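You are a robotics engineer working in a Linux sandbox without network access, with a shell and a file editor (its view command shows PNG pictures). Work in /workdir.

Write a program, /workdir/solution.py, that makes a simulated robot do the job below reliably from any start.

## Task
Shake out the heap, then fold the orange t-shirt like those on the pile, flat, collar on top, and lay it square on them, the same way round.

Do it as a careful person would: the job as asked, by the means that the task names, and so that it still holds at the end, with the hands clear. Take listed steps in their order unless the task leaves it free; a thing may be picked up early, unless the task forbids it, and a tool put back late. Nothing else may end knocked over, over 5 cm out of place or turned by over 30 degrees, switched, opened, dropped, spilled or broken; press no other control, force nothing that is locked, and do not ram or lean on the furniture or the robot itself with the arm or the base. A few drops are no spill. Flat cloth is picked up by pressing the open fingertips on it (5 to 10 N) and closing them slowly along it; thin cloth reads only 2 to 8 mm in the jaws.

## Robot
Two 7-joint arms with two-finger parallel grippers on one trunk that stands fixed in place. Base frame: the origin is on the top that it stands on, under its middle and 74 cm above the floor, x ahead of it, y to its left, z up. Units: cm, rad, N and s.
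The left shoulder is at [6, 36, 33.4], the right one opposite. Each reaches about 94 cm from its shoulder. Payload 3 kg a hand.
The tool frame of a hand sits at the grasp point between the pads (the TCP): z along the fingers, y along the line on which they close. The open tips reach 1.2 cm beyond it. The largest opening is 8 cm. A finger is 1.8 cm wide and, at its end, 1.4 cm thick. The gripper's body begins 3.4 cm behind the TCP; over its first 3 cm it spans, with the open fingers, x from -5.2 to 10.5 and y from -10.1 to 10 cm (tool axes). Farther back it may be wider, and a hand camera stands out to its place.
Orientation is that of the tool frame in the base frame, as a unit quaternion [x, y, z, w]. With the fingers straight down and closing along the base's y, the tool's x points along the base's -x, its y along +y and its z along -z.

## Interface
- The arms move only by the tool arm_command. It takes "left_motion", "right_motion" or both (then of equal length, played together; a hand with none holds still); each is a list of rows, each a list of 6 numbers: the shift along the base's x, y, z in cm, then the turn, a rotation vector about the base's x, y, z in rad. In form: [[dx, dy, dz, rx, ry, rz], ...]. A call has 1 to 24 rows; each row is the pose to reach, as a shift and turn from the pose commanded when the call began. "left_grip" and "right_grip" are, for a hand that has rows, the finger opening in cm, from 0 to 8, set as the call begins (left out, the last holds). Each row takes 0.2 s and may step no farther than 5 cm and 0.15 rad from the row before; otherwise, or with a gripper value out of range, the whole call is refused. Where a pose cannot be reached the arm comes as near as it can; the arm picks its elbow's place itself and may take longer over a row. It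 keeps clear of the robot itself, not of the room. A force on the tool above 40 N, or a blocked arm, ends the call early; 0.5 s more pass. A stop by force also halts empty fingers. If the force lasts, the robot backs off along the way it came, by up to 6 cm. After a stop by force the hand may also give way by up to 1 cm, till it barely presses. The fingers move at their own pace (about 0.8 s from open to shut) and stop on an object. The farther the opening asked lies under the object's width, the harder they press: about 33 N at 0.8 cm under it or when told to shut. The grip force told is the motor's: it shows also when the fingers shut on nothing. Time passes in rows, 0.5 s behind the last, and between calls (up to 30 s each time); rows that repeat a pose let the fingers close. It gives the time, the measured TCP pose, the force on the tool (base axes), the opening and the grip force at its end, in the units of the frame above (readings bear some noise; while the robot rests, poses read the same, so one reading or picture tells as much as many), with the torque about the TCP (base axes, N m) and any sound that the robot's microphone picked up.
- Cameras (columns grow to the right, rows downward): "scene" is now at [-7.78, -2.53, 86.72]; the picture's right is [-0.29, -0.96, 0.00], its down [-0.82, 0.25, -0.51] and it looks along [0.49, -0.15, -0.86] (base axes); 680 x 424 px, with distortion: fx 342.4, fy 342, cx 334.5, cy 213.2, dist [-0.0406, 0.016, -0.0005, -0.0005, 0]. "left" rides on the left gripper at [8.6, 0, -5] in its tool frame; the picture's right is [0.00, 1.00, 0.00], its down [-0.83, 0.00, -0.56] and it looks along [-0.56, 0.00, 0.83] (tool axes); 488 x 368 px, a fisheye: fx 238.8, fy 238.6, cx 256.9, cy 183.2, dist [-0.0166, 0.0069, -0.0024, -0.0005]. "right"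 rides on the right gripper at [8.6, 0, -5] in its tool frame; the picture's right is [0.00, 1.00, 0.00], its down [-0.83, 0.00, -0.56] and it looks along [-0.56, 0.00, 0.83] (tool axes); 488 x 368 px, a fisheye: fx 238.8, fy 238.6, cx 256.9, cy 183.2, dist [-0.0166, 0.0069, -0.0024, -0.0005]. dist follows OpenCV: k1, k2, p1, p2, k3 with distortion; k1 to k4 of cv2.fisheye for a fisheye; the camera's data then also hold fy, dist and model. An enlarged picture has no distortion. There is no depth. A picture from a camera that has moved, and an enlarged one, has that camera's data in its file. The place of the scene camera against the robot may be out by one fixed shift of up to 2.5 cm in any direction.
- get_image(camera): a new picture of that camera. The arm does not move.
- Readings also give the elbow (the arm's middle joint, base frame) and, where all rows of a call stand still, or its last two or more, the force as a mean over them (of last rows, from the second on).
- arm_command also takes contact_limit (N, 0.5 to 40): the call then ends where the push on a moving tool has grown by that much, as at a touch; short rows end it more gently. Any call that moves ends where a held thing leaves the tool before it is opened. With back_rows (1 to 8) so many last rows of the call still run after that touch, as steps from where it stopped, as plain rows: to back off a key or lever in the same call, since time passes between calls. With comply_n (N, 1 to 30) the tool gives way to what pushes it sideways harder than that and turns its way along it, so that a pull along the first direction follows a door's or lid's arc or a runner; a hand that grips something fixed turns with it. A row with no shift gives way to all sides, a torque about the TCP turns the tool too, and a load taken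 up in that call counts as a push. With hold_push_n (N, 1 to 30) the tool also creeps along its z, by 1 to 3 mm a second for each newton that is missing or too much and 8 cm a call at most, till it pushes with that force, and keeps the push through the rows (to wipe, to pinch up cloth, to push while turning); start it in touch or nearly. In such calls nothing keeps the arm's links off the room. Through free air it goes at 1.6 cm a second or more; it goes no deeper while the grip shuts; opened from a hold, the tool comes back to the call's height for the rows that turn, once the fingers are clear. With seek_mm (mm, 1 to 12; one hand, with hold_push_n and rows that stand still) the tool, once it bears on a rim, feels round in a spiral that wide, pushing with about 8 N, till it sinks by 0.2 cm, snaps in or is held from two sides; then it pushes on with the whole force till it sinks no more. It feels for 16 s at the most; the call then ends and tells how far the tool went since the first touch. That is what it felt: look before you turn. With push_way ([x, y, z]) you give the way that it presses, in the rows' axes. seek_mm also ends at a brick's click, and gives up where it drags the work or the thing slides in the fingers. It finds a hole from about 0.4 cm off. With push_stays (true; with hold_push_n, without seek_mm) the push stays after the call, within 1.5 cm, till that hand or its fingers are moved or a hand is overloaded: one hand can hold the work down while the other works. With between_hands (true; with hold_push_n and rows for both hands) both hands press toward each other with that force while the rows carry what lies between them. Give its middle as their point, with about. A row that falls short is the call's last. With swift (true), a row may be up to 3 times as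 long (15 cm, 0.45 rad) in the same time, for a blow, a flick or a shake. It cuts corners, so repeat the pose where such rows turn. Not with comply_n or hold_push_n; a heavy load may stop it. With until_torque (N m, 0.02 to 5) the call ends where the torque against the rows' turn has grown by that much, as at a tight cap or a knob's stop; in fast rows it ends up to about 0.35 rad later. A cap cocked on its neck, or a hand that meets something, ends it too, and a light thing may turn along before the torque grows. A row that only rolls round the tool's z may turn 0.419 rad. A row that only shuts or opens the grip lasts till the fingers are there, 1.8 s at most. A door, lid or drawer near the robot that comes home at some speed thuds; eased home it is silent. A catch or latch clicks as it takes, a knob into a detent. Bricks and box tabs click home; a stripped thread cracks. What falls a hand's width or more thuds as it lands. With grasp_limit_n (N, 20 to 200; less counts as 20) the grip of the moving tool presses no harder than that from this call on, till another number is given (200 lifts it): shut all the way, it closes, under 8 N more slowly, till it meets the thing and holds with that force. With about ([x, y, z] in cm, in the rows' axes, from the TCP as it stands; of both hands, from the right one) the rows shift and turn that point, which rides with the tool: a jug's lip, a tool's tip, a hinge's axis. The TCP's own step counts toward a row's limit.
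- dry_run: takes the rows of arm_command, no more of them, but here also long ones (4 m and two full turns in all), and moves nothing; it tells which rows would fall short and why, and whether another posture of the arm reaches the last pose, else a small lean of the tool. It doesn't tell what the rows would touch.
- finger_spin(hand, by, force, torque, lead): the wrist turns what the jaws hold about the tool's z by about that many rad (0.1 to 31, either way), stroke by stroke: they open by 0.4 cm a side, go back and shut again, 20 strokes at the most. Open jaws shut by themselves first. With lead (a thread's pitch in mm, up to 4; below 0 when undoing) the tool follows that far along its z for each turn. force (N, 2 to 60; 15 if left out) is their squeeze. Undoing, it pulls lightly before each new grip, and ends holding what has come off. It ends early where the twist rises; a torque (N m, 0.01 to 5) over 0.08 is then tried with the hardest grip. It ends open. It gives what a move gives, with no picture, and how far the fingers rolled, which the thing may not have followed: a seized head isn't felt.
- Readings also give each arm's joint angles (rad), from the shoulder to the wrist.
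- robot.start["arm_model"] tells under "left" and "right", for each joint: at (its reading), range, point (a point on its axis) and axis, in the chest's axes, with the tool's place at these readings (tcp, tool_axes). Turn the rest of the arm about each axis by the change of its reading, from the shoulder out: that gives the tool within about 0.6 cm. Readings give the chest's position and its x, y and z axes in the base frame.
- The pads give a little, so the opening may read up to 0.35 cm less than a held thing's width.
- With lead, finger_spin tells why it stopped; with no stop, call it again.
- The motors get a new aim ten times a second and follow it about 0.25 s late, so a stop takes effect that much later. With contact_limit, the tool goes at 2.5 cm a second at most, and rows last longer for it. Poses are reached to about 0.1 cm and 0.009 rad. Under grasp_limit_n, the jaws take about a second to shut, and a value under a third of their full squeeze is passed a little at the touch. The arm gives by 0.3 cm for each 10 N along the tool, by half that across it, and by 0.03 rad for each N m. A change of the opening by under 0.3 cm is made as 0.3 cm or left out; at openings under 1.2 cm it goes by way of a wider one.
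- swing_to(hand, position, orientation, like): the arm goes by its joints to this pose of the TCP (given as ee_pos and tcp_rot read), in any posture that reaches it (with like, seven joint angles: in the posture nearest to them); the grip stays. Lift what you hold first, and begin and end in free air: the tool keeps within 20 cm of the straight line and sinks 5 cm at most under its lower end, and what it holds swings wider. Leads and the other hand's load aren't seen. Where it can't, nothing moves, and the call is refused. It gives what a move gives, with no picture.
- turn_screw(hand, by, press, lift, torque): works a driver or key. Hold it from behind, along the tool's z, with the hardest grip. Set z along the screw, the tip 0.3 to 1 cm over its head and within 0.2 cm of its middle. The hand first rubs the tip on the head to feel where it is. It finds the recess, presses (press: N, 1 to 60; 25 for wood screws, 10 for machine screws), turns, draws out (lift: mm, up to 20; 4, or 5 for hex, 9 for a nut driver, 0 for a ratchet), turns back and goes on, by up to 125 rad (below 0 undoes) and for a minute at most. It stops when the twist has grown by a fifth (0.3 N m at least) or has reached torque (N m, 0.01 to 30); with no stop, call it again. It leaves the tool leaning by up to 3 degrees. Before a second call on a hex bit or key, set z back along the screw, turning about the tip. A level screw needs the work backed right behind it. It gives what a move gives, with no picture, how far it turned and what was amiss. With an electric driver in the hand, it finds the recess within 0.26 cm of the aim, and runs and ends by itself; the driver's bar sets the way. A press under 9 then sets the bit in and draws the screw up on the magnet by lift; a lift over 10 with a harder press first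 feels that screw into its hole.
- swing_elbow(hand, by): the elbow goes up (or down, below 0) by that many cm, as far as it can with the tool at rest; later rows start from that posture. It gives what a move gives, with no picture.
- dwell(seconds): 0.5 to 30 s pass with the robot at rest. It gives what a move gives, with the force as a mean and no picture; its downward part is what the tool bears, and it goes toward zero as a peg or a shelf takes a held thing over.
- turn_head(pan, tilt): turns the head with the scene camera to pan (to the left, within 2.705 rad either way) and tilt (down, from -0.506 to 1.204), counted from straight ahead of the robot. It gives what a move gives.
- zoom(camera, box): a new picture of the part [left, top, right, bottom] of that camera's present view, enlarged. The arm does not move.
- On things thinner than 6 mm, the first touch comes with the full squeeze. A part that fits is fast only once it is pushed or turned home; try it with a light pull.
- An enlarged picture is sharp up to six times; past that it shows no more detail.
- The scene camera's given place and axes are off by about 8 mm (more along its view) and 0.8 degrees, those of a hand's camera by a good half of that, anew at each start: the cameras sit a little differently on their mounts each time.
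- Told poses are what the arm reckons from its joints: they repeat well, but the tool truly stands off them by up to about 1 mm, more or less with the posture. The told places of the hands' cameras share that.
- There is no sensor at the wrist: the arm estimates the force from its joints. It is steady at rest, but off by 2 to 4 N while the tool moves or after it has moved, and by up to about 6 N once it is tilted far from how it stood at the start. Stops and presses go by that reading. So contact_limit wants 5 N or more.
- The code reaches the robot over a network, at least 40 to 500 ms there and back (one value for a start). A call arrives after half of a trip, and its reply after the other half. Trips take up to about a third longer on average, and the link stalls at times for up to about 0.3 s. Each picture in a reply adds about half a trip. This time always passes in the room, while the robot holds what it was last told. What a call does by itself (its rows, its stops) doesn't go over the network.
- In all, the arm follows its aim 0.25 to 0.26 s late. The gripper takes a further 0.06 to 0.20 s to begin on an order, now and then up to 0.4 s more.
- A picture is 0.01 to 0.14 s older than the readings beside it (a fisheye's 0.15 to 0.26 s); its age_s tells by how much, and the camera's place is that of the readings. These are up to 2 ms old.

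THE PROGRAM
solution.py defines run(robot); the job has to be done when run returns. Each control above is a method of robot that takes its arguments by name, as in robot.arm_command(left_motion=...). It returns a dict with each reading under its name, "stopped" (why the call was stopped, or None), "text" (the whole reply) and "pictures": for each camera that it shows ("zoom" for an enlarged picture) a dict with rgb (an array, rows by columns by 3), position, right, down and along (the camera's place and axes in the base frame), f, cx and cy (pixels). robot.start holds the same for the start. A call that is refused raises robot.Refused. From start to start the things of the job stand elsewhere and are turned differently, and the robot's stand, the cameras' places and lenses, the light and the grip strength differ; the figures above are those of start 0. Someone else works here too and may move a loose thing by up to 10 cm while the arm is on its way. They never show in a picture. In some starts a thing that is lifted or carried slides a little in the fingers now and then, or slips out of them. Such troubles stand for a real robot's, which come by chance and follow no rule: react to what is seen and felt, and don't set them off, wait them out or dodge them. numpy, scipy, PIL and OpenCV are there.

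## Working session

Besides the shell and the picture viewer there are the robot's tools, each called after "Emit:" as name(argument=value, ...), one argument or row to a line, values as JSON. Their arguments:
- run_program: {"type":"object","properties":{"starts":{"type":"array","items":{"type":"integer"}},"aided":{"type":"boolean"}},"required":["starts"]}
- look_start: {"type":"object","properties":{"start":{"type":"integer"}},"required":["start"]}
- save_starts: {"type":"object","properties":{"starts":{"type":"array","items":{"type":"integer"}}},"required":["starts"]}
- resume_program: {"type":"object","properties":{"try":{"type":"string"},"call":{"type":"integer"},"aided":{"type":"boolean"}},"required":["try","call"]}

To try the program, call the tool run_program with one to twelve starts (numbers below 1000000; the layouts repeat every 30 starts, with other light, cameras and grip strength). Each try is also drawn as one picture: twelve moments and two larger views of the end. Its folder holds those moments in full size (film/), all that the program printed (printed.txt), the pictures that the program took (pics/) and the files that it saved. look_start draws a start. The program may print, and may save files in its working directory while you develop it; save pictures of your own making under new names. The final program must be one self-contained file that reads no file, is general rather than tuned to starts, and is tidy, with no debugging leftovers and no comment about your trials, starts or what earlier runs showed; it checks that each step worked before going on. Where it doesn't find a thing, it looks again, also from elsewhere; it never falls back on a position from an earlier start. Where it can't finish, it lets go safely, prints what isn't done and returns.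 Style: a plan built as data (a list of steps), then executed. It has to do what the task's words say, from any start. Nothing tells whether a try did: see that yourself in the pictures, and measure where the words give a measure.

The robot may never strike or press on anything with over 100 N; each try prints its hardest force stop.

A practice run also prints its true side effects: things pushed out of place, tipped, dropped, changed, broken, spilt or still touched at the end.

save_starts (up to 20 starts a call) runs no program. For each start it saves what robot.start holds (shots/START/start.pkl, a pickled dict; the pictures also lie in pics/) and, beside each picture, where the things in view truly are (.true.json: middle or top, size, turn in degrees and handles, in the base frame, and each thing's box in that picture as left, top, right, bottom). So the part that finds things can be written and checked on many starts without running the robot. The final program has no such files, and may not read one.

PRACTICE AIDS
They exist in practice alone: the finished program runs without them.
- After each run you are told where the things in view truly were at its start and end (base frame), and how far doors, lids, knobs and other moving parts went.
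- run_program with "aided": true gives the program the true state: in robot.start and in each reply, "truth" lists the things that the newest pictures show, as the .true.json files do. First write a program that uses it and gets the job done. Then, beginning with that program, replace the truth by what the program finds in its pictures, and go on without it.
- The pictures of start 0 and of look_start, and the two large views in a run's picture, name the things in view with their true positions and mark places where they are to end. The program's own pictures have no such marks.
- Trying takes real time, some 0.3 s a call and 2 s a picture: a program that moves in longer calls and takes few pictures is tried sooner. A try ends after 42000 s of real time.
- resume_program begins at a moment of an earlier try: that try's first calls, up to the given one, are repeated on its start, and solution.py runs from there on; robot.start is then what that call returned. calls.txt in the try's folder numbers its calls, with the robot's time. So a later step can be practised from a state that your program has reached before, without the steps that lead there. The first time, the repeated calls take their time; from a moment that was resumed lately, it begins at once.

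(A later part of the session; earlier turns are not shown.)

```bash
cd /workdir/w; sed -n 1,520p job.py
```

```text
# ---------------------------------------------------------------- grips

BITE = 1.3
GAP = 14.2
YAWS = {"left": (-155, 25), "right": (-25, 155)}


class Grip:
    """A pinch that lies `depth` inside the outline's point `tip`; `out` is the way out of the cloth."""

    def __init__(self, tip, out, depth=2.2, slack=0.3, pads=None, opening=4.0):
        self.tip, self.out, self.depth, self.slack = tip, unit(out), depth, slack
        self.pads, self.opening = pads, opening
        self.yaw, self.lean, self.tilt, self.thick = 0.0, 0.0, 0.0, 0.0
        self.above, self.wary = 14.0, 0.0

    @property
    def xy(self):
        return self.tip - self.depth * self.out

    def taken_by(self, hand, yaw, lean=None):
        """This grip with a yaw and a comfortable lean, or None. Unless a lean is wished for,
        it keeps the wrist a little bent, where the arm can tell how hard it presses."""
        def cost(angle):
            wrist = posture(hand, pose(self.xy, 1.5, yaw, angle * direction(yaw)))[0][5]
            return abs(angle) + 55 * max(0.22 - wrist, 0) if lean is None else abs(angle - lean)

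        leans = [a for a in range(-26, 20, 2) if all(comfortable(hand, self.xy, z, a * direction(yaw)) for z in (1.5, 4))]
        if not leans:
            return None
        grip = copy.copy(self)
        grip.yaw, grip.lean = yaw, min(leans, key=cost)
        return grip

    def hover(self, hand):
        """The pose from which the hand's camera sees the grip's place."""
        return reaching(hand, self.xy, self.above + self.thick, self.yaw, (self.lean + self.wary) * direction(self.yaw))

    def pose(self, height):
        """The hand's pose with the fingertips that high over the cloth."""
        z = 1.5 + self.thick + 0.8 * abs(np.sin(np.radians(self.lean))) + height
        return pose(self.xy, z, self.yaw, self.lean * direction(self.yaw) - self.tilt * self.out)

    def fingers(self):
        return self.xy + np.outer((1, -1), direction(self.yaw + 90)) * (self.opening / 2 + 0.7)

    def caught(self):
        """The spot of the cloth that comes to lie at the shut fingertips."""
        closing = direction(self.yaw + 90)
        return self.xy - 0.4 * self.opening * closing * np.sign(closing @ self.out)


def hovering(grips):
    return {hand: grip.hover(hand) for hand, grip in grips.items()}


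def arms_apart(poses):
    """How far the two arms keep from each other in these poses, seen from above."""
    left, right = (np.vstack([np.linspace(end, p[:2] - 28 * np.sin(np.radians(p[4:])), 25)
                              for end in (SHOULDER[h][:2], p[:2])]) for h, p in poses.items())
    return norm(left[:, None] - right).min()


def line_angle(left, right):
    return -90 + wrap(heading(right - left) + 90)


def as_pair(left, right):
    """The two grips as the hands would take them, or None if they can't."""
    angle = line_angle(left.xy, right.xy)
    if abs(angle + 90) > 105:
        return None
    pair = {}
    for hand, grip, turn in (("left", left, 0), ("right", right, 180)):
        turns = (0, 20, -20, 40, -40, 60, -60) if grip.pads is None else (wrap(grip.pads - angle, 180),)
        ways = (grip.taken_by(hand, float(np.clip(angle + turn + more, *YAWS[hand]))) for more in turns)
        pair[hand] = next(filter(None, ways), None)
    return pair if all(pair.values()) and arms_apart(hovering(pair)) > 13 else None


def wide(middle, z, angle, span):
    """Both hands `span` apart, the right one toward `angle` from the left, their cameras outward."""
    half = direction(angle) * span / 2
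    return {"left": reaching("left", middle - half, z, angle), "right": reaching("right", middle + half, z, angle + 180)}


def tight(middle, z, angle, lean=(0.0, 0.0), apart=(11, 11), splay=0, span=GAP + 0.6):
    """Both hands close together, their wrists leaning apart, and further as far as the arms need."""
    way, aside = direction(angle), direction(angle + 90)
    found = []
    for shared in range(-12, 13, 4):
        cost, poses = 2 * abs(shared), {}
        for hand, side, away in zip(HANDS, (-1, 1), apart):
            xy, leant = middle + side * way * span / 2, lean + (shared - away * side) * way - side * splay * aside
            fitting = [more for more in range(-48, 49, 4) if comfortable(hand, xy, z, leant + more * aside)]
            more = min(fitting, key=abs, default=0)
            cost += abs(more) if fitting else 100
            poses[hand] = pose(xy, z, angle + 90 * (side + 1), leant + more * aside)
        found.append((cost, poses))
    return min(found, key=lambda option: option[0])[1]


def parted(poses, way):
    """Poses of a close pair of hands, slid apart along this way, each toward its own side."""
    way = way * np.sign(way[1])
    slide = np.clip(-8 - (poses["left"][1] + poses["right"][1]) / 2, -12, 12)
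    return {h: reaching(h, p[:2] + (slide + (12 if h == "left" else -12)) * way, p[2] + 3, p[3]) for h, p in poses.items()}


def arc(rope, turn, lands, high=0.85):
    """Distance past the crease and height of a hand that has turned a flap of this length over by `turn`."""
    past = -rope * np.cos(np.radians(turn)) + (1.1 if turn == 180 else 0.8 if turn > 90 else 0)
    return past, max(1.5 + (lands - 1.5) * min(turn / 90, 1), 1.4 + high * rope * np.sin(np.radians(turn)))


# ---------------------------------------------------------------- what is measured

HANG = np.array([44.0, -13.0])


class Hanging:
    """The shirt between the raised hands, from a picture of the scene camera."""

    Z, Y = np.meshgrid(np.arange(44.5, -2, -1 / RES), np.arange(32, -32, -1 / RES), indexing="ij")
    SPOTS = np.dstack([np.full(Z.shape, HANG[0]), HANG[1] + Y, Z])

    def __init__(self, cam, span, left_limit):
        rgb, seen = sample(cam, self.SPOTS)
        over_blue, over_green = warmth(rgb)
        floor = max(np.median(over_blue[(side * self.Y > 28) & (self.Z > 24) & seen]) for side in (1, -1))
        sheen = (over_blue > floor + 0.12) & (over_green > 0.12)
        cloth = main_patch((orange(rgb, 0.27) | sheen) & seen & (self.Y < min(24, left_limit - HANG[1])))
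        pale = cv2.morphologyEx(1 - over_blue, cv2.MORPH_TOPHAT, disc(1.5))
        marks = (pale > 0.14) & grow(cloth, -1.25) & (self.Z < 39)
        self.shows_front = marks.sum() > 18 * RES ** 2
        depths = np.where(cloth, 46 - self.Z, 0).max(0)
        shallow = np.percentile(depths[np.abs(self.Y[0]) < span / 2 - 2], 30)
        self.by_side = 28 < span < 39.5 and cloth.sum() > 30 * span * RES ** 2 and shallow < 37.5
        self.hem_leftward = 0.0
        self.shallow, self.cloth = shallow, cloth  #dbg
        if self.by_side:
            cuff = self.Y[cloth & (self.Z < self.Z[cloth].min() + 4)].mean()
            lower_edge = np.stack([self.Y[0], depths], -1)[depths > 20]
            armpits = [self.dip(lower_edge[side * (lower_edge[:, 0] - cuff) >= 0]) for side in (1, -1)]
            chest = self.Y[marks].mean() if self.shows_front else 0.0
            self.hem_leftward = armpits[0] - armpits[1] - 0.5 * cuff - 2.0 * chest
        show("face", np.where(marks[..., None], np.uint8((255, 0, 255)), rgb), cloth)
        log("HANG fill %.1f print %.0f hem_leftward %.1f" % (cloth.sum() / span / RES ** 2, marks.sum() / RES ** 2, self.hem_leftward), self.by_side)

    @staticmethod
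    def dip(edge):
        """How far a stretch of the lower edge stays behind its convex hull."""
        if len(edge) < 5:
            return 0.0
        hull = cv2.convexHull(np.float32(np.vstack([edge, edge[[0, -1]] * (1, 0)])))
        return max(cv2.pointPolygonTest(hull, (float(y), float(depth)), True) for y, depth in edge)


class Box:
    """The rectangle about a folded shirt; `way` is its axis nearest to the given way."""

    def __init__(self, view, way):
        along = np.roll(view.outline, 12, 0) - view.outline
        angle = np.degrees(np.angle(np.exp(4j * np.arctan2(along[:, 1], along[:, 0])).sum())) / 4
        self.angle = heading(way) + wrap(angle - heading(way), 90)
        self.across, self.way = self.axes = np.array([direction(self.angle - 90), direction(self.angle)])
        low, high = np.percentile(view.points @ self.axes.T, [4, 96], axis=0)
        self.middle = (low + high) / 2 @ self.axes
        self.width, self.length = self.size = (high - low) / 0.92
        self.fill = view.area / self.size.prod()
        self.jut = self.overhang(view)
        self.corners = self.middle + np.array([(1, 1), (1, -1), (-1, -1), (-1, 1)]) * self.size / 2 @ self.axes  #dbg

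    def overhang(self, view):
        """How far the cloth in a view reaches past this rectangle, across it and along it."""
        return np.abs((view.points - self.middle) @ self.axes.T).max(0) - self.size / 2


class Pile(Box):
    """The top of the pile from two pictures; `way` runs from its collar to its fold."""

    REGION = (GRID[..., 1] > 8) & (GRID[..., 0] > 12) & (GRID[..., 0] < 56)

    def __init__(self, cams, heights):
        patch = grow(View(cams[:1], self.REGION, 4.0).mask, -2.5)
        if patch.sum() < 60 * RES ** 2:
            raise Trouble("the pile is not in sight")
        spots = GRID[patch][None]

        def detail(cam, z):
            blue = sample(cam, np.dstack([spots, np.full(spots.shape[:2], z)]))[0][0, :, 2].astype(float)
            return (blue - blue.mean()) / (blue.std() + 1e-9)

        self.z = max(np.arange(*heights, 0.25), key=lambda z: (detail(cams[0], z) * detail(cams[1], z)).mean())
        self.view = view = View(cams, self.REGION, self.z - 0.5)
        way = np.linalg.eigh(np.cov(view.points.T))[1][:, 1]
        toward_fold = view.marks.mean(0) - view.centre if len(view.marks) else np.array([1.0, 0.0])
        super().__init__(view, way * np.sign(way @ toward_fold))
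        log("pile", self.middle.round(1), self.z, "%.1f x %.1f way %.0f print %.1f fill %.2f jut" % (self.width, self.length, self.angle, len(view.marks) / RES ** 2, self.fill), self.jut.round(1))
        show("pile", view.rgb, view.mask, [], [self.corners])

    def is_plausible(self):
        return 15 < self.width < 22 and 19 < self.length < 26 and self.fill > 0.95 and len(self.view.marks) > 0


# ---------------------------------------------------------------- the job

SURVEY = {"left": pose((35, 2), 42, -90), "right": pose((36, -30), 42, 90)}
ASIDE = {"left": pose((42, 30), 30, -90), "right": pose((42, -55), 30, 90)}
NEAR, FAR = 1, -1
HEM_SPOT, CUFF_U = np.array([12.3, 1.4]), 22.3

# Two grips to lift the shirt by. Where they hold one side: the hand at the hem, and the u of the other's spot.
Hold = namedtuple("Hold", "merit grips hem_hand sleeve_u", defaults=(None, CUFF_U))


class Job:
    def __init__(self, robot):
        self.robot, self.rig = robot, Rig(robot)
        self.holding = set()
        self.failed = []
        self.pile = self.view = self.laid = self.held_line = self.swapped_u = None
        self.face_down = False

    def seconds(self):
        return self.rig.state["t"] - self.robot.start["t"]

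    # ---- small moves

    def go(self, *legs, **options):
        stopped = self.rig.move(*legs, **options)
        self.check_hold()
        if stopped:
            raise Trouble(stopped)

    def check_hold(self):
        lost = {h for h in self.holding if self.rig.width(h) < 0.08}
        self.holding -= lost
        if lost:
            raise Trouble("the cloth slipped from the fingers")

    def let_go(self, sweeps, opening=4.0):
        """Opens the fingers, and gives the legs that draw them off along their sweeps and up."""
        rig = self.rig
        self.holding.clear()
        rig.still(HANDS, 1, grip=opening)
        swept = {h: rig.shifted(h, np.r_[sweeps[h], 0.3]) for h in HANDS}
        return [{h: reaching(h, p[:2], p[2] + rise, p[3], p[4:]) for h, p in swept.items()} for rise in (0, 9)]

    def recover(self):
        """Puts down over the table whatever is still held, and frees the hands."""
        rig = self.rig
        if self.holding:
            hand = sorted(self.holding)[0]
            other = OTHER[hand]
            rig.move({hand: reaching(hand, rig.at[hand][:2], 48, rig.at[hand][3], rig.at[hand][4:]),
                      other: reaching(other, rig.at[other][:2], 44, rig.at[other][3], rig.at[other][4:])}, grip={other: 5})
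            rig.move({hand: reaching(hand, (42, -24 if hand == "left" else -2), 48, INWARD[hand]), other: ASIDE[other]},
                     {hand: reaching(hand, (38, -2 if hand == "left" else -24), 6, INWARD[hand])})
            self.holding.clear()
            self.laid = self.held_line = None
        rig.still(HANDS, 1, grip=5)
        rig.move({h: reaching(h, rig.at[h][:2], max(rig.at[h][2], 16), rig.at[h][3], rig.at[h][4:]) for h in HANDS})
        self.view = None

    def try_to(self, action, *args):
        try:
            action(*args)
        except Trouble as trouble:
            print(f"Setback: {trouble}.")
            log("TROUBLE", trouble)
            self.recover()

    def to_survey(self, *before):
        rig = self.rig
        if before:
            rig.move(*before)
        for _ in range(2):
            for h in HANDS:
                if norm(rig.at[h] - SURVEY[h]) > 1:
                    rig.swing(h, SURVEY[h])
        if any(norm(rig.at[h] - SURVEY[h]) > 1 for h in HANDS):
            rig.move(SURVEY)
            rig.straighten(HANDS)

    def survey(self, *before, z=0.4):
        self.to_survey(*before)
        self.view = View([self.rig.picture(h) for h in HANDS], self.region, z)
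        if self.view.area < 60:
            self.go(ASIDE)
            self.view = View([self.rig.picture("scene")], self.region, z)
            self.to_survey()
        if self.view.area < 60:
            raise Trouble("the shirt is not in sight")
        return self.view

    def on_table(self, xy, margin=2.2):
        return xy[0] < self.far - margin and xy[1] > self.side + margin

    def aim(self, hand, grip, flat):
        """Corrects a grip by a close picture, so that it lies on the table with a finger on the cloth."""
        close = View([self.rig.picture(hand)], self.region, 0.4 + grip.thick)
        tip = close.extreme(grip.tip, grip.out, grip.slack, 3.5)
        show("close", close.rgb, close.mask, [grip.tip] + ([] if tip is None else [tip]))
        log("  aim", hand, None if tip is None else (tip - grip.tip).round(1), "%.2f" % close.differs(self.view, grip.tip))
        if tip is None or (flat and close.differs(self.view, grip.tip) > 0.45):
            raise Trouble("the cloth is no longer where it was")
        grip.tip = tip if grip.slack < 1 else grip.tip + grip.out * ((tip - grip.tip) @ grip.out)
        while not (self.on_table(grip.xy) and read(close.mask | ~close.known, grip.fingers()).any()):
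            grip.depth += 0.25
            if grip.depth > 8:
                raise Trouble("a grip lies off the table")

    def catch(self, grips):
        """Presses the open fingers on the cloth and shuts them."""
        self.go(*({h: g.pose(height) for h, g in grips.items()} for height in (3.5, 1.1, 0.3)))
        self.rig.still(grips, min(3 + int(3 * max(g.thick for g in grips.values())), 24), hold_push_n=7)
        self.rig.still(grips, 1, grip=0, hold_push_n=7)
        self.holding |= {h for h in grips if self.rig.width(h) > 0.1}
        log("PINCH", {h: (g.xy.round(1).tolist(), round(float(g.depth), 1), round(g.yaw), g.lean, self.rig.width(h)) for h, g in grips.items()})

    def pinch(self, grips, *before, flat=True):
        """Looks closely at each grip's place and takes the cloth there, deeper in where it is missed."""
        todo = dict(grips)
        for _ in range(3):
            self.go(*before, hovering(todo), grip={h: g.opening for h, g in todo.items()})
            if not any(g.wary for g in grips.values()):
                self.rig.straighten(todo, 0.4)
            for h, g in todo.items():
                self.aim(h, g, flat)
            self.catch(todo)
            todo, before, flat = {h: g for h, g in todo.items() if h not in self.holding}, (), False
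            if not todo:
                return
            for g in todo.values():
                g.depth += 0.5
        raise Trouble("the fingers did not catch the cloth")

    # ---- finding things

    def find_table(self):
        self.to_survey()
        self.robot.turn_head(pan=-0.1, tilt=0.85)
        self.scene = self.rig.picture("scene")
        self.far, self.side = table_edges(self.rig.picture("right"))

    def pile_pictures(self, y=25, z=40):
        cams = []
        for x in (36, 50):
            self.go({"left": pose((x, y), z, -90, (0, 20))})
            cams.append(self.rig.picture("left"))
        return cams

    def find_pile(self):
        """Measures the pile, from other places if need be, and lays out the room to work in beside it."""
        self.to_survey()
        for vantage in ((25, 40), (34, 46), (16, 46)):
            try:
                pile = Pile(self.pile_pictures(*vantage), (1.0, 12.0))
            except Trouble:
                continue
            if pile.is_plausible():
                self.pile = pile
                break
        if self.pile is None:
            raise Trouble("the pile is not in sight")
        self.crease, self.pile_side = self.pile.width / 2, self.pile.view.outline[:, 1].min()
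        self.left_end = float(np.clip(self.pile_side - 7.5, 7, 12))
        table = (GRID[..., 0] < self.far + 0.3) & (GRID[..., 0] > 10) & (GRID[..., 1] > self.side + 0.3)
        self.region = table & (GRID[..., 1] < 24) & ~grow(self.pile.view.mask, 3.0)
        log("table %.1f %.1f left_end %.1f" % (self.far, self.side, self.left_end))

    # ---- shaking out

    def single_grip(self, view, hands, merit):
        """The best of the outline's tips that one of these hands can pinch, the pads along the tip."""
        tips = view.corners() + [(p, view.around(p)[1], 0.0) for p in view.outline[::12]]
        for point, out, _ in sorted(tips, key=lambda tip: -merit(*tip)):
            for hand in hands:
                yaw = INWARD[hand] + np.clip(wrap(heading(out) - INWARD[hand], 180), -75, 75)
                grip = Grip(point, out, 1.9).taken_by(hand, yaw)
                if grip and self.on_table(point, 1) and not self.has_failed([grip]):
                    return hand, grip
        raise Trouble("no tip of the cloth is in reach")

    def has_failed(self, grips):
        return any(len(spots) == len(grips) and norm(spots - [g.tip for g in grips]).max() < 4 for spots in self.failed)

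    def attempt(self, grips, *before, **options):
        """Pinches, and remembers the places for as long as that has not led anywhere."""
        self.failed.append(np.array([g.tip for g in grips.values()]))
        self.pinch(grips, *before, **options)

    def shake_out(self):
        """Shakes the shirt from one hand, trails its lowest tip on the table and takes that with the other."""
        rig, view = self.rig, self.survey()
        hand, grip = self.single_grip(view, ("right", "left"), lambda p, out, sharp: norm(p - view.centre) + 5 * sharp)
        other = OTHER[hand]
        show("heap", view.rgb, view.mask, [grip.xy])
        self.attempt({hand: grip}, {**hovering({hand: grip}), other: ASIDE[other]}, flat=False)
        way = np.array([0.0, 1.0 if hand == "left" else -1.0])
        start = np.array([43.0, -29.0 if hand == "left" else 10.0])

        def along(cm, z):
            return {hand: reaching(hand, start + cm * way, z, INWARD[hand])}

        self.go({hand: rig.shifted(hand, (0, 0, 10))}, along(0, 56))
        self.go(*(along(0, z) for z in (42, 56, 42, 56)), step=14.5, swift=True)
        self.go(along(0, 49), along(27, 37), {**along(49, 17), other: pose(start + 9 * way, 30, INWARD[other])})
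        self.view = view = View([rig.picture(other)], self.region)
        if view.area < 20:
            raise Trouble("the trailing end is not in sight")
        _, grip = self.single_grip(view, [other], lambda p, out, sharp: -p @ way + 5 * sharp)
        show("trail", view.rgb, view.mask, [grip.xy])
        self.pinch({other: grip}, flat=False)
        self.lift()
        self.flick()
        self.lay(Hold(0, None))

    # ---- holding with both hands

    @staticmethod
    def raising(left, right):
        """The legs that raise the shirt from these two places till it hangs free."""
        angle, start = line_angle(left, right), (left + right)[:2] / 2
        return [wide(start + (HANG - start) * t, 14 + 32 * t, angle + (-90 - angle) * t,
                     norm(right - left) if t else norm((right - left)[:2])) for t in (0, 0.33, 0.67, 1)]

    def lift(self):
        """Raises the shirt between the hands and draws its upper edge taut."""
        rig = self.rig
        span = norm(rig.tcp("right") - rig.tcp("left"))
        self.go(*self.raising(rig.tcp("left"), rig.tcp("right")))
        if max(rig.askew(h) for h in HANDS) > 0.5:
            self.go(wide(HANG, 46, -90, min(span, 24)))
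            rig.straighten(HANDS, 0.3)
            self.go(wide(HANG, 46, -90, span))
        rig.move(wide(HANG, 46, -90, min(span + 24, 56)), step=1.0, contact_limit=6)
        self.check_hold()
        self.span = norm(rig.tcp("right") - rig.tcp("left")) - 1.5
        log("TAUT %.1f" % self.span)

    def flick(self):
        self.go(*(wide(HANG + (dx, 0), 46, -90, self.span) for dx in (0, 9, -5, 9, 0)), step=14.5, swift=True)

    def look_at_hanging(self):
        return Hanging(self.rig.closeup(self.scene, Hanging.SPOTS[::20, ::20]), self.span, self.pile_side - 4)

    def draw_in(self, ends, inward):
        """The legs that lower the shirt beyond the far edge and draw it in against `inward`, nearly to `ends`."""
        middle, span = (ends["left"] + ends["right"]) / 2, norm(ends["right"] - ends["left"])
        angle = line_angle(ends["left"], ends["right"])
        beyond = middle + inward * (self.far + 4 - min(p[0] for p in ends.values())) / inward[0]
        return [wide(np.array([self.far + 7, beyond[1]]), 38, -90, span), wide(beyond, 7, angle, span),
                wide(middle + 14 * inward, 5, angle, span)], angle

    def lay(self, hold):
        """Lays the hanging shirt on the table: folded at the held edge if that is one of its sides."""
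        hanging = self.look_at_hanging()
        self.failed, self.face_down = [], hanging.shows_front
        hem_hand = "left" if hanging.hem_leftward + {"left": 8, None: 6, "right": 0}[hold.hem_hand] > 0 else "right"
        sleeve_u = hold.sleeve_u if hem_hand == hold.hem_hand else CUFF_U
        log("LAY", hanging.by_side, hem_hand, hold.hem_hand, "u %.1f" % sleeve_u, "front" if self.face_down else "back")
        if not hanging.by_side:
            self.lay_flat()
        elif hem_hand == "left":
            self.lay_by_side(sleeve_u)
        else:
            self.lay_to_swap(sleeve_u)

    def lay_flat(self):
        span = min(self.span, 48)
        y = max(-14 - span / 2, self.side + 4)
        right = np.array([6 + np.sqrt(max(24.5 ** 2 - (y + 36) ** 2, 14 ** 2)), y])
        ends = {"right": right, "left": right - span * direction(-79)}
        legs, angle = self.draw_in(ends, direction(0))
        middle = (ends["left"] + ends["right"]) / 2
        self.go(*legs, wide(middle, 10, angle, span), wide(middle, 2.8, angle, span))
        self.held_line, self.laid = (ends["left"], ends["right"]), None
        self.survey(*self.let_go({h: (0, 0) for h in HANDS}))

    def lay_to_swap(self, sleeve_u):
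        """Puts the held side down pointing away from the robot, so that each hand can take the other's end."""
        span = min(self.span - 2, 29)
        middle = np.array([self.far - 4.5 - span / 2, 1.0])
        self.go(wide(middle + (6, -18), 42, -50, span), wide(middle + (2, -15), 22, -20, span),
                wide(middle + (0, -11), 7, -5, span), wide(middle, 2.8, 0, span))
        self.held_line, self.laid = (self.rig.at["left"][:2], self.rig.at["right"][:2]), None
        self.survey(*self.let_go({h: (0, 0) for h in HANDS}))
        self.swapped_u = sleeve_u

    # ---- folding

    def fold_side(self, shape, side, held, turns):
        """The legs that turn a side over. `held` gives for each hand its spot of the shirt, its crease,
        and its height and tilt at the end. A long flap stops short, or it would drag its crease along."""
        legs = []
        for turn in turns:
            leg = {}
            for h, ((u, v), crease, lands, tilt) in held.items():
                short = (0.3 + 0.38 * (u - HEM_SPOT[0])) * np.clip(turn / 90 - 1, 0, 1)
                past, z = arc(u - short - crease, turn, lands)
                leg[h] = reaching(h, shape.place((side * (crease - past), v)), z, self.rig.at[h][3],
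                                  side * shape.axes[0] * tilt * turn / 180)
            legs.append(leg)
        return legs

    def lay_by_side(self, sleeve_u):
        """Draws the shirt, held by a hem corner and a sleeve, onto the table and folds that side over."""
        shape = Shape((self.far - 23.0, self.left_end - 21.0), -92.0)
        sleeve = HEM_SPOT + (4.0, np.sqrt((self.span - 0.7) ** 2 - 4.0 ** 2))
        ends = {"left": shape.place(HEM_SPOT), "right": shape.place(sleeve)}
        legs, angle = self.draw_in(ends, direction(-8))
        self.go(*legs, {"left": reaching("left", shape.place(HEM_SPOT - (1.5, 0)), 4.5, angle),
                        "right": reaching("right", shape.place((12.6, sleeve[1])), 0.9 * sleeve_u - 7.15, angle + 180)})
        held = {"left": (HEM_SPOT + (0, 0.6), self.crease - 0.5, 2.9, 20),
                "right": ((sleeve_u, sleeve[1] - 1.2), self.crease + 0.85, 3.4, 20)}
        self.go(*self.fold_side(shape, NEAR, held, (90, 130, 180)), step=3.0)
        self.laid, self.held_line = shape, (ends["left"], ends["right"])
        self.survey(*self.let_go({h: -3.5 * shape.axes[0] for h in HANDS}))
```

```bash
cd /workdir/w; sed -n 520,869p job.py
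```

```text
        self.survey(*self.let_go({h: -3.5 * shape.axes[0] for h in HANDS}))

    def landmarks(self, view, shape, side):
        """Grips at the hem corner, the upper sleeve edge and the sleeve tip of a side, each with its flaw."""
        def way(u, v):
            return np.array([u * side, v]) @ shape.axes

        found = {}
        corner = shape.place(HEM * (side, 1))
        tip = view.extreme(corner, unit(way(1, -1)), 0.3, 8.0)
        if tip is not None:
            step = way(BITE, -1.7)
            square = norm(tip - corner) < 3 and view.around(tip)[1] @ unit(way(1, -1)) > 0.9
            grip = Grip(tip, step, norm(step), pads=shape.angle) if square else Grip(tip, view.around(tip)[1])
            found["hem"] = grip, norm(tip - corner)
        cuff = shape.place(SLEEVE * (side, 1))
        tip = view.extreme(cuff, way(1, 0), 0.6, 7.0 if self.on_table(cuff, 0) else 14.0)
        if tip is not None:
            found["sleeve"] = Grip(tip, view.around(tip)[1]), norm(tip - cuff) * (1 if self.on_table(cuff, 0) else 0.4)
        out = unit(way(0.65, 0.76))
        for u in np.arange(21.5, 15, -1):
            spot = shape.place((side * u, np.interp(u, (SHOULDER_SEAM[0], SLEEVE[0]), (SHOULDER_SEAM[1], SLEEVE[1]))))
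            tip = view.extreme(spot, out, 3.0, 3.5)
            if tip is not None and self.on_table(tip, 1.4) and view.around(tip)[1] @ out > 0.85:
                found["shoulder"] = Grip(tip, out, BITE, 3.0, heading(out) + 90), norm(tip - spot) + 0.5 * (21.5 - u)
                break
        return found

    def lies_face_down(self, view):
        return self.face_down and len(view.marks) < 0.3 * len(self.pile.view.marks)

    def fresh(self, *spots):
        """How far the farthest of these spots lies from the edge that was held last."""
        if not self.held_line:
            return 15.0
        left, right = self.held_line
        return max(abs(cross(unit(right - left), spot - left)) for spot in spots)

    def pairs_by_shape(self, view, shape):
        """The holds on a shirt that lies mostly open."""
        sides = {side: self.landmarks(view, shape, side) for side in (1, -1) if not (self.laid and side == NEAR)}
        for marks in sides.values():
            for name, worth in (("shoulder", 11), ("sleeve", 9)):
                if name in marks and "hem" in marks:
                    (hem, flaw), (upper, other_flaw) = marks["hem"], marks[name]
                    for hem_hand, pair in (("left", as_pair(hem, upper)), ("right", as_pair(upper, hem))):
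                        if pair:
                            left, right = pair["left"].xy, pair["right"].xy
                            keeps_face = (cross(right - left, shape.middle - left) > 0) == (hem_hand == "left")
                            merit = worth - 0.5 * (flaw + other_flaw) + 1.0 * (keeps_face == self.lies_face_down(view))
                            merit -= 2 * (hem_hand == "right")
                            merit -= 5 * (self.fresh(left, right) < 11)
                            u = abs(shape.own(upper.caught())[0]) if name == "shoulder" else CUFF_U
                            yield Hold(merit, pair, hem_hand, u)
        hems = [marks["hem"] for marks in sides.values() if "hem" in marks]
        if len(hems) == 2:
            grips = [Grip(g.tip, g.out, 2.4) for g, _ in hems]
            for pair in filter(None, (as_pair(*grips), as_pair(*grips[::-1]))):
                yield Hold(4.5 - 0.3 * (hems[0][1] + hems[1][1]), pair)

    def pairs_by_tips(self, view):
        """Pairs of neighbouring tips of the outline, best where they lie far from the edge held last."""
        tips = [tip for tip in view.corners() if tip[0][0] < self.far + 0.5]
        for a, b in itertools.permutations(tips, 2):
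            span = norm(a[0] - b[0])
            pair = as_pair(Grip(a[0], a[1]), Grip(b[0], b[1])) if 18 < span < 44 else None
            if pair:
                beside = cross(unit(b[0] - a[0]), view.points[::16] - a[0])
                cut_off = min((beside > 1).mean(), (beside < -1).mean())
                fresh = self.fresh(a[0], b[0])
                depth, place = view.notch(a[0], b[0])
                armpit = 2.5 < depth < 11 and abs(place - 0.5) > 0.1 and span > 23
                merit = 1.3 * (a[2] + b[2]) - 5 * cut_off + fresh / 12 - abs(span - 29) / 12 + 1.2 * armpit
                yield Hold(merit, pair)

    def pairs_by_swap(self, view):
        """The two ends that were just put down, each for the other hand."""
        near, far = self.held_line
        tips = [view.extreme(spot, direction(deg), 0.3, 6.0) for spot, deg in ((far, 55), (near, 125))]
        if all(tip is not None for tip in tips):
            pair = as_pair(*(Grip(tip, view.around(tip)[1]) for tip in tips))
            if pair:
                yield Hold(8.5, pair, "left", self.swapped_u)

    def choose_hold(self, view, shape):
        holds = list(self.pairs_by_tips(view))
        if self.swapped_u:
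            holds += self.pairs_by_swap(view)
        if view.area > 0.5 * AREA and shape.matched(view) > 62:
            holds += self.pairs_by_shape(view, shape)
        holds = [hold for hold in sorted(holds, key=lambda hold: -hold.merit) if not self.has_failed(hold.grips.values())]
        log("options", [(round(float(o[0]), 1), o[2], round(float(o[3]), 1)) for o in holds[:6]])
        for hold in holds[:6]:
            low = {h: g.pose(0) for h, g in hold.grips.items()}
            if self.rig.feasible(hovering(hold.grips), low, *self.raising(low["left"][:3], low["right"][:3])[:2]):
                return hold
        return None

    def near_edge(self, view, shape):
        """How far the folded side lies from the shirt's middle, at distances from the hem."""
        own = shape.own(view.points)
        vs = np.arange(3.0, 39.0, 3.5)
        return vs, np.array([own[abs(own[:, 1] - v) < 1.5, 0].max(initial=0) for v in vs])

    def side_is_folded(self, view, shape):
        """Whether the shirt lies face down, its near side folded in far enough and its far side smooth."""
        vs, edge = self.near_edge(view, shape)
        far_half = np.vstack([(-5, 1), HALF[:-1] * 0.95 + (0, 1), (-5, 39)]) * (FAR, 1)
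        marks = self.landmarks(view, shape, FAR)
        off = edge - self.crease
        log("folded? face_down", self.lies_face_down(view), "print %.1f cover %.2f off" % (len(view.marks) / RES ** 2, shape.covered(view, far_half)), off.round(1), {k: round(float(m[1]), 1) for k, m in marks.items()})
        return (self.lies_face_down(view) and shape.covered(view, far_half) > 0.95 and np.abs(off).max() < 2.2
                and all(name in marks and marks[name][1] < 2.5 for name in ("hem", "shoulder")))

    def lift_and_lay(self, hold, flat):
        self.attempt(hold.grips, flat=flat)
        self.lift()
        if self.span < 30:
            self.flick()
        self.lay(hold)

    def spread(self):
        """Takes the shirt up again and again till it lies open, face down, with its near side folded."""
        for rounds in itertools.count():
            view = self.view or self.survey()
            self.shape = shape = fit_shape(view, self.laid)
            share = view.area / AREA
            log("ROUND t=%.0f area %.2f matched %.0f spilt %.0f angle %.0f middle" % (self.rig.state["t"], share, shape.matched(view), shape.spilt(view), shape.angle), shape.middle.round(1), "laid", self.laid and self.laid.middle.round(1))
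            show("survey", view.rgb, view.mask, [c[0] for c in view.corners()], [shape.place(PATTERN)])
            if self.laid and self.side_is_folded(view, shape):
                return
            if wall() > LIMIT: raise KeyboardInterrupt  #dbg
            if self.laid and shape.matched(view) < 70:
                self.laid, shape = None, fit_shape(view)
            hopeful = share > 0.26 and rounds < (13 if self.swapped_u or shape.matched(view) > 75 else 7)
            hold = self.choose_hold(view, shape) if hopeful and self.seconds() < GIVE_UP else None
            self.swapped_u = None
            if not hold:
                raise Trouble("the shirt does not lie open")
            show("pair", view.rgb, view.mask, [g.xy for g in hold.grips.values()])
            self.try_to(self.lift_and_lay, hold, share > 0.6)

    def fold_far_side(self):
        """Draws the shirt outward by its far side and folds that in, evening out the near side's error."""
        view, shape = self.view, self.shape
        self.laid = self.held_line = None
        marks = self.landmarks(view, shape, FAR)
        pair = as_pair(marks["hem"][0], marks["shoulder"][0])
        if not pair:
            raise Trouble("the far side is out of reach")
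        near_line = np.polyfit(*self.near_edge(view, shape), 1)
        self.pinch(pair)
        outward, up = -shape.axes[0], shape.axes[1]
        shift = outward * np.clip(self.far - 12.2 - shape.middle[0], 3, 12)
        shift += up * np.clip(pair["left"].tip[1] + 8.5 - self.pile_side, 0, 3)
        held = {}
        for h, stretch, creep, lands, tilt in (("left", -0.5, -0.3, 3.0, 20), ("right", 1.0, 1.5, 3.8, 6)):
            spot = shape.own(pair[h].caught()) * (FAR, 1) + (0, stretch)
            held[h] = spot, self.crease + creep - 0.5 * (np.polyval(near_line, spot[1]) - self.crease), lands, tilt
        self.shape = shape = Shape(shape.middle + shift, shape.angle)
        log("FAR", {h: (v[0].round(1).tolist(), round(float(v[1]), 1)) for h, v in held.items()}, shape.middle.round(1), shape.angle, near_line.round(3))
        drawn = {h: reaching(h, shape.place(held[h][0] * (FAR, 1)), 2.3, pair[h].yaw) for h in HANDS}
        self.go(drawn, *self.fold_side(shape, FAR, held, (45, 90, 130, 180)), step=2.6)
        self.box = Box(self.survey(*self.let_go({"left": -3.5 * outward, "right": 3.0 * up}), z=0.7), up)
        self.measured("strip")  #dbg

    def measured(self, name):  #dbg
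        box = self.box  #dbg
        log("MEASURE", name, box.middle.round(1), "%.0f %.1f x %.1f fill %.2f jut" % (box.angle, box.width, box.length, box.fill), box.jut.round(1))
        show(name, self.view.rgb, self.view.mask, [], [box.corners])
        self.rig.closeup(self.scene, np.dstack([GRID, np.zeros(MAP_SHAPE)])[50:210:20, 170:430:20])  #dbg
#dbg
    def misfolded(self, length, slack):
        """What is amiss with the folded shirt on the table, if anything."""
        box = self.box
        if abs(box.width - self.pile.width - 0.3) > 1.9 or abs(box.length - length) > slack:
            return f"it measures {box.width:.1f} by {box.length:.1f} cm"
        if box.fill < 0.95 or (box.jut > (1.5, slack)).any():
            return "it is not square, or a part sticks out"
        return None

    def check_strip(self):
        return self.misfolded(LENGTH, 3.0)

    def check_packet(self):
        return self.misfolded(self.pile.length + 1.2, 1.8)

    def take_end(self, thick, tilt, opening):
        """Pinches both corners of the end opposite the collar, the far one with the left hand."""
        box, view = self.box, self.view
        angle = line_angle(np.zeros(2), box.across)
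        end = view.points[(view.points - box.middle) @ box.way < 5 - box.length / 2]
        middle = box.middle - box.way * box.length / 2 + box.across * np.median((end - box.middle) @ box.across)
        pair = {}
        for hand, side in (("left", -1), ("right", 1)):
            grip = Grip(middle + side * box.across * GAP / 2, -box.way, BITE * opening / 4, 3.0, opening=opening)
            grip.thick, grip.tilt, grip.above, grip.wary = thick, tilt, 11.0, 8.0 * (hand == "left")
            pair[hand] = grip.taken_by(hand, angle + 90 * (side + 1), 12)
            if not pair[hand]:
                raise Trouble("the end of the shirt is out of reach")
        self.go(parted(hovering(pair), box.way))
        self.rig.straighten(HANDS)
        self.pinch(pair)
        return angle

    def hands_middle(self):
        return (self.rig.at["left"][:2] + self.rig.at["right"][:2]) / 2

    def fold_in_half(self):
        """Lays the hem over toward the collar, leaving the collar's part as long as the pile."""
        box = self.box
        angle = self.take_end(0.25, 2.5, 4.0)
        start, up = self.hands_middle(), box.way
        rope = min(box.length, LENGTH) - (self.pile.length + 1.2) - 3.7
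        way_over = rope + arc(rope, 180, 5.0)[0]
        start = start - up * np.clip(min(way_over - 23 - start[1], self.pile_side - 3.0 - start[1]), 1, 7)
        end = start + way_over * up

        def over(high, apart, splay, fades):
            legs = [tight(self.hands_middle() - up, 3.5, angle), tight(start, 4.0, angle)]
            for turn in (30, 60, 90, 120, 150, 180):
                past, z = arc(rope, turn, 5.0, high)
                middle = start + (rope + past) * up
                crowded = np.clip(middle[1] / 15 + 1, 0, 1) if fades else 1
                legs.append(tight(middle, z, angle, apart=11 + crowded * (np.array(apart) - 11), splay=splay * crowded))
            return legs

        styles = (((20, 11), 0, False), ((20, 20), 22, True), ((26, 16), 0, False))
        ways = [over(high, *style) for high in (0.75, 0.55) for style in styles]
        self.go(*self.rig.first_feasible(ways, ways[3], 3.6), step=3.6)
        self.holding.clear()
        self.rig.still(HANDS, 1, grip=4)
        legs = [tight(end + s * up, z, angle) for s, z in ((3.2, 5.3), (2.5, 10), (-10, 16))]
        self.box = Box(self.survey(*legs, parted(legs[-1], up), z=1.2), up)
        self.measured("packet")  #dbg

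    # ---- onto the pile

    def lay_on_pile(self):
        """Carries the packet hanging from its fold and lays it down from the collar on, which turns it over."""
        rig, box = self.rig, self.box
        self.find_pile()
        self.to_survey()
        pile, angle = self.pile, self.take_end(0.8, 5.0, 4.5)
        start, up, rope = self.hands_middle(), box.way, box.length + 0.5
        high, goal = pile.z + rope + 6, line_angle(np.zeros(2), pile.across)
        turning = np.linspace((40, start[1] + 8 * up[1], angle), (42, 4, goal), 8)
        ways = [[tight(start + 2 * up, 7, angle), tight(start + 8 * up, 18, angle, apart=apart),
                 *(tight(p[:2], high, p[2], apart=apart) for p in turning)] for apart in ((11, 11), (20, 11), (26, 16))]
        self.go(*rig.first_feasible(ways, ways[1], 3.4), step=3.4)
        rig.closeup(self.scene, np.array([(42, y, z) for y in (-14, 22) for z in (4, 38)]))  #dbg

        def over(s, z, lean):
            return tight(pile.middle + s * pile.way, pile.z + z, goal, -lean * pile.way)

        edge = pile.length / 2
        self.go(over(3, rope + 5, 35), step=3.5)
        for inside, lean in itertools.product((-1.0, 0.5, 2.0, 3.5, 5.0, 7.0), (45, 65)):
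            s = inside - edge
            legs = [over(s, rope + 3.5, lean), over(s, rope - 0.5, lean), over(s + 2.5, rope - 3.0, lean),
                    over(min(s + 12, 3), rope - 11, 45), over(edge - 4.3, 6.0, 40), over(edge - 1.8, 3.6, 40)]
            if rig.feasible(*legs):
                break
        log("PLACE", inside, lean)
        self.go(legs[0], step=3.0, rest=3)
        self.go(*legs[1:], step=2.2)
        legs = self.let_go({h: 3.0 * pile.way for h in HANDS}, 4.5)
        self.go(*legs, {"left": pose((46, 40), 30, -90, (0, 10)), "right": pose((46, 5), 32, 90)}, {"right": ASIDE["right"]})

    def check_stack(self):
        """What is amiss with the shirt on the pile, if anything."""
        pile = self.pile
        stack = Pile(self.pile_pictures(), (pile.z + 2, pile.z + 5))
        self.go({"left": pose((45, 2), 40, -90)})
        self.final_picture(stack)  #dbg
        if len(stack.view.marks) < 0.4 * len(pile.view.marks):
            return "its front is not on top"
        shift = (stack.view.marks.mean(0) - pile.view.marks.mean(0)) @ pile.axes.T
        log("DONE print shift", shift.round(1), "overhang", pile.overhang(stack.view).round(1), "turn %.0f" % wrap(stack.angle - pile.angle))
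        if (np.abs(shift) > (2.2, 5.5)).any() or (pile.overhang(stack.view) > (2.3, 2.8)).any():
            return "it is not square on the pile"
        return "a part sticks out" if (stack.jut > (1.5, 2.0)).any() else None

    def final_picture(self, stack):  #dbg
        self.robot.turn_head(pan=0.55, tilt=0.95)  #dbg
        self.rig.closeup(self.rig.picture("scene"), np.array([[*(self.pile.middle + d), 4] for d in ((18, 18), (-18, -18), (18, -18), (-18, 18))]))  #dbg
        log("FINAL", TRUTH, TRUTH_ALL)
        self.robot.turn_head(pan=-0.1, tilt=0.85)  #dbg
#dbg
    def take_back(self):
        """Fetches the shirt from on or beside the pile and puts it on the table."""
        pile = self.pile
        self.to_survey()
        if View([self.rig.picture(h) for h in HANDS], self.region).area > 150:
            return
        beside = View(self.pile_pictures(), Pile.REGION & ~grow(pile.view.mask, 4.5), pile.z / 2)
        spot = beside.points[norm(beside.points - beside.centre).argmin()] if beside.area > 40 else pile.middle + 6 * pile.way
        grip = Grip(spot, pile.way, 0.0, opening=6.0).taken_by("left", heading(spot - SHOULDER["left"][:2]))
        if not grip:
            raise Trouble("the shirt is out of reach")
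        grip.thick = pile.z + 4
        self.go(hovering({"left": grip}), grip={"left": grip.opening})
        self.rig.straighten(["left"])
        self.catch({"left": grip})
        self.recover()


# ---------------------------------------------------------------- the plan

# `check` tells what is amiss after the action. After a setback, `undo` runs and the plan goes on from `again`.
Step = namedtuple("Step", "name action check again undo", defaults=(None, None, None))

PLAN = [
    Step("find the table", Job.find_table, again="find the table"),
    Step("find the pile", Job.find_pile, again="find the table"),
    Step("shake out the heap", Job.shake_out, again="shake out the heap"),
    Step("spread the shirt and fold one side in", Job.spread, again="find the pile"),
    Step("fold the other side in", Job.fold_far_side, Job.check_strip, "spread the shirt and fold one side in"),
    Step("fold it in half", Job.fold_in_half, Job.check_packet, "shake out the heap"),
    Step("lay it on the pile", Job.lay_on_pile, Job.check_stack, "find the pile", Job.take_back),
]
LAST_FRESH_START, GIVE_UP, MOST_SETBACKS = 1000, 1500, 15


def run(robot):
    job, names = Job(robot), [step.name for step in PLAN]
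    index = setbacks = 0
    while index < len(PLAN):
        step = PLAN[index]
        log("STEP", step.name)
        try:
            step.action(job)
            flaw = step.check and step.check(job)
            if flaw and job.seconds() < LAST_FRESH_START:
                raise Trouble(flaw)
            if flaw:
                print(f"Not neat after '{step.name}': {flaw}.")
            index += 1
        except Trouble as trouble:
            print(f"Setback at '{step.name}': {trouble}.")
            log("TROUBLE", trouble)
            job.recover()
            setbacks += 1
            if setbacks > MOST_SETBACKS or job.seconds() > GIVE_UP:
                print("Not done:", "; ".join(names[index:]))
                return
            if step.undo:
                job.try_to(step.undo, job)
            if wall() > LIMIT: raise KeyboardInterrupt  #dbg
            index = names.index(step.again)
```

```bash
cd /workdir/w; cat t35.py; echo ------; cat t36.py; echo -----; cat stacks.py; echo ----; cat rounds.sh; cat mk.sh; nproc; ls ../runs | tail -15
```

```text
from libv import *
import pickle
exec(open('dbg.py').read()+open('base.py').read()); src=open('job.py').read(); exec(src[:src.index('# ---------------------------------------------------------------- the plan')])
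show=lambda *a:None; log=lambda *a:None
S=[]
for d in sorted(glob.glob('/workdir/runs/01[678]_start*')):
    L=open(d+'/log.txt').read().split('\n'); pics=sorted(glob.glob(d+'/pics/*.png')); T=None; lay=None; far=55.5; pos=None; held=None
    for i,l in enumerate(L):
        if l.startswith('table'): far,side=map(float,l.split()[1:3])
        if l.startswith('    T '):
            m=re.match(r'    T (\[\[.*\]\]) (\[.*\])',l); T=np.array(ast.literal_eval(m.group(1))+[ast.literal_eval(m.group(2))])
        if l.startswith('LAY'): lay=l
        if l.startswith('TROUBLE'): held=None; lay='drop'
        m=re.match(r'  t=\S+ l \(([^)]*)\) w([\d.]+) .* r \(([^)]*)\) w([\d.]+)',l)
        if m and "'left_grip': 4.0, 'right_grip': 4.0" in l and float(m.group(1).split()[2])<6: held=[np.array(m.group(k).split(),float)[:2] for k in (1,3)]
        m=re.match(r'  show (\d+) survey',l)
        if m:
            im=cv2.imread(d+'/d%02d_survey.png'%int(m.group(1))); g=(im==(0,255,0)).all(-1)
            ov=g|(im==(255,0,255)).all(-1)|(im==(255,255,0)).all(-1)|((im[...,0]>200)&(im[...,2]<60))
            im=cv2.inpaint(im,cv2.dilate(ov.astype(np.uint8),np.ones((2,2))),2,cv2.INPAINT_TELEA)
            rgb=cv2.resize(im,None,fx=.5,fy=.5,interpolation=cv2.INTER_AREA)[:,:,::-1]
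            v=View.__new__(View); v.rgb=rgb; v.known=(GRID[...,0]<far+.3)&(GRID[...,0]>10)&(GRID[...,1]>side+.3)&(GRID[...,1]<17)
            v.mask=main_patch(orange(rgb)&v.known); v.points=GRID[v.mask]; v.area=len(v.points)/16; v.outline=outline(v.mask); v.free=read(grow(v.known,-.75),v.outline); v.centre=v.points.mean(0); v.marks=GRID[white_print(rgb,v.mask)]
            S.append((d[14:]+':'+m.group(1),v,T,held,lay,far,side,L[i-1]))
pickle.dump([(n,v.__dict__,*r) for n,v,*r in S],open('/tmp/surv.pkl','wb')); print(len(S))
------
import pickle,collections
exec(open('dbg.py').read()+open('base.py').read()); src=open('job.py').read(); exec(src[:src.index('# ---------------------------------------------------------------- the plan')])
show=lambda *a:None; log=lambda *a:None
R=[]
for n,vd,T,held,lay,far,side,rl in pickle.load(open('/tmp/surv.pkl','rb')):
    v=View.__new__(View); v.__dict__=vd
    if lay and lay.startswith('LAY True') and (' right ' in lay[:16] or v.area>0.72*AREA and float(rl.split()[5])>85): continue
    j=Job.__new__(Job); j.held_line=held; j.far=far; j.side=side
    def lab(p):
        d=norm(T[:,:2]-p); near=[k for k in range(4) if d[k]<(5 if k<2 else 7)]
        return near[0] if len(near)==1 else None
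    seen=set()
    for h in j.pairs_by_tips(v):
        a,b=h.grips['left'],h.grips['right']; la,lb=lab(a.tip),lab(b.tip)
        k={(1,2):'L',(0,3):'L',(2,1):'R',(3,0):'R',(0,1):'HH',(1,0):'HH',(2,3):'SS',(3,2):'SS'}.get((la,lb),'X' if None in (la,lb) else 'D')
        tips={tuple(t[0]):t for t in v.corners()}; ta,tb=tips[tuple(a.tip)],tips[tuple(b.tip)]
        span=norm(a.tip-b.tip); beside=cross(unit(b.tip-a.tip),v.points[::16]-a.tip); cut=min((beside>1).mean(),(beside<-1).mean())
        depth,place=v.notch(a.tip,b.tip)
        R.append((n,k,h.merit,ta[2],tb[2],cut,j.fresh(a.tip),j.fresh(b.tip),span,depth,place,v.area/AREA,max(a.tip[0],b.tip[0])-far))
pickle.dump(R,open('/tmp/pairs.pkl','wb'))
G=collections.defaultdict(list)
for r in R: G[r[0]].append(r)
print(len(G),collections.Counter(r[1] for r in R)); print('best',collections.Counter(max(g,key=lambda r:r[2])[1] for g in G.values()),'avail',sum(any(r[1] in 'LR' for r in g) for g in G.values()))
for k in ('L','R','HH','SS','D','X'):
    A=np.array([r[2:] for r in R if r[1]==k])
    if len(A): print(k,*['%s'%np.percentile(A[:,c],[15,50,85]).round(1) for c in (1,2,3,6,7,8)])
-----
import cv2,glob,numpy as np,re,sys
run=sys.argv[1]; rows=[]
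for s in sys.argv[2:]:
    d=f'/workdir/runs/{run}_start{s}/'; L=open(d+'log.txt').read().split('\n')
    last={}
    for i,l in enumerate(L):
        m=re.match(r'  show (\d+) (\w+)',l)
        if m:
            if m.group(2)=='pile': last['pile0']=last.get('pile')
            last[m.group(2)]=d+'d%02d_%s.png'%(int(m.group(1)),m.group(2))
        m=re.match(r'pile \[ *(\S+) +(\S+) *\]',l)
        if m: last['c0']=last.get('c'); last['c']=(float(m.group(1)),float(m.group(2)))
        m=re.match(r'MEASURE (\w+) \[ *(\S+) +(\S+) *\]',l)
        if m: last[m.group(1)+'c']=(float(m.group(2)),float(m.group(3)))
        if l.startswith('DONE'):
            def crop(f,c,w,h):
                im=cv2.copyMakeBorder(cv2.imread(f),200,200,200,200,0); u,v=int((62-c[1])*8)+200,int((70-c[0])*8)+200
                return im[v-h:v+h,u-w:u+w]
            t=[crop(last['strip'],last['stripc'],190,125),crop(last['packet'],last['packetc'],115,125),crop(last['pile0'],last['c0'],115,125),crop(last['pile'],last['c0'],115,125)]
            t=np.hstack([t[0],t[1],t[3]]).copy(); cv2.putText(t,s,(5,22),0,0.8,(255,255,255),2); rows.append(t)
if len(rows)%2: rows.append(rows[0]*0)
cv2.imwrite('/tmp/a.png',np.vstack([np.hstack(rows[i:i+2]) for i in range(0,len(rows),2)]))
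----
run=$1; shift
for s in "$@"; do echo -n "== $s"; grep -E "^(ROUND|options|TAUT|HANG|LAY|TROUBLE|STEP shake|STEP fold the|folded)" runs/${run}_start$s/log.txt | awk '/^ROUND/{printf "\n%s a%s m%s |",$2,$4,$6; next} /^folded/{ if ($3=="True") {sub(/.*cover/,"cover"); gsub(/ +/," "); printf " %s |",$0}; next} /^options/{printf " %s %s |",$2,$3; next} /^TAUT/{printf " s%s",$2; next} /^HANG/{printf " f%s p%s hl%s",$3,$5,$7; next} /^LAY/{printf " -> %s", ($2=="True")?$3:"flat"; next} {printf "\n%s",substr($0,1,50)}'; echo; done
for c in "$@"; do (V=${V:-0} python3 mock2.py $c 0 > /tmp/o$c 2>&1 &) ; [ $((++n%2)) = 0 ] && sleep 16; done; sleep 3; while pgrep -f mock2.py >/dev/null; do sleep 1; done
for c in "$@"; do echo == $c; cut -c1-200 /tmp/o$c | grep -v "^    swing" | sed -e "s/'//g"; done
2
018_start21
018_start22
018_start23
019_start30
019_start31
019_start32
019_start33
019_start34
019_start35
019_start54
019_start55
019_start56
019_start57
019_start58
019_start59
```

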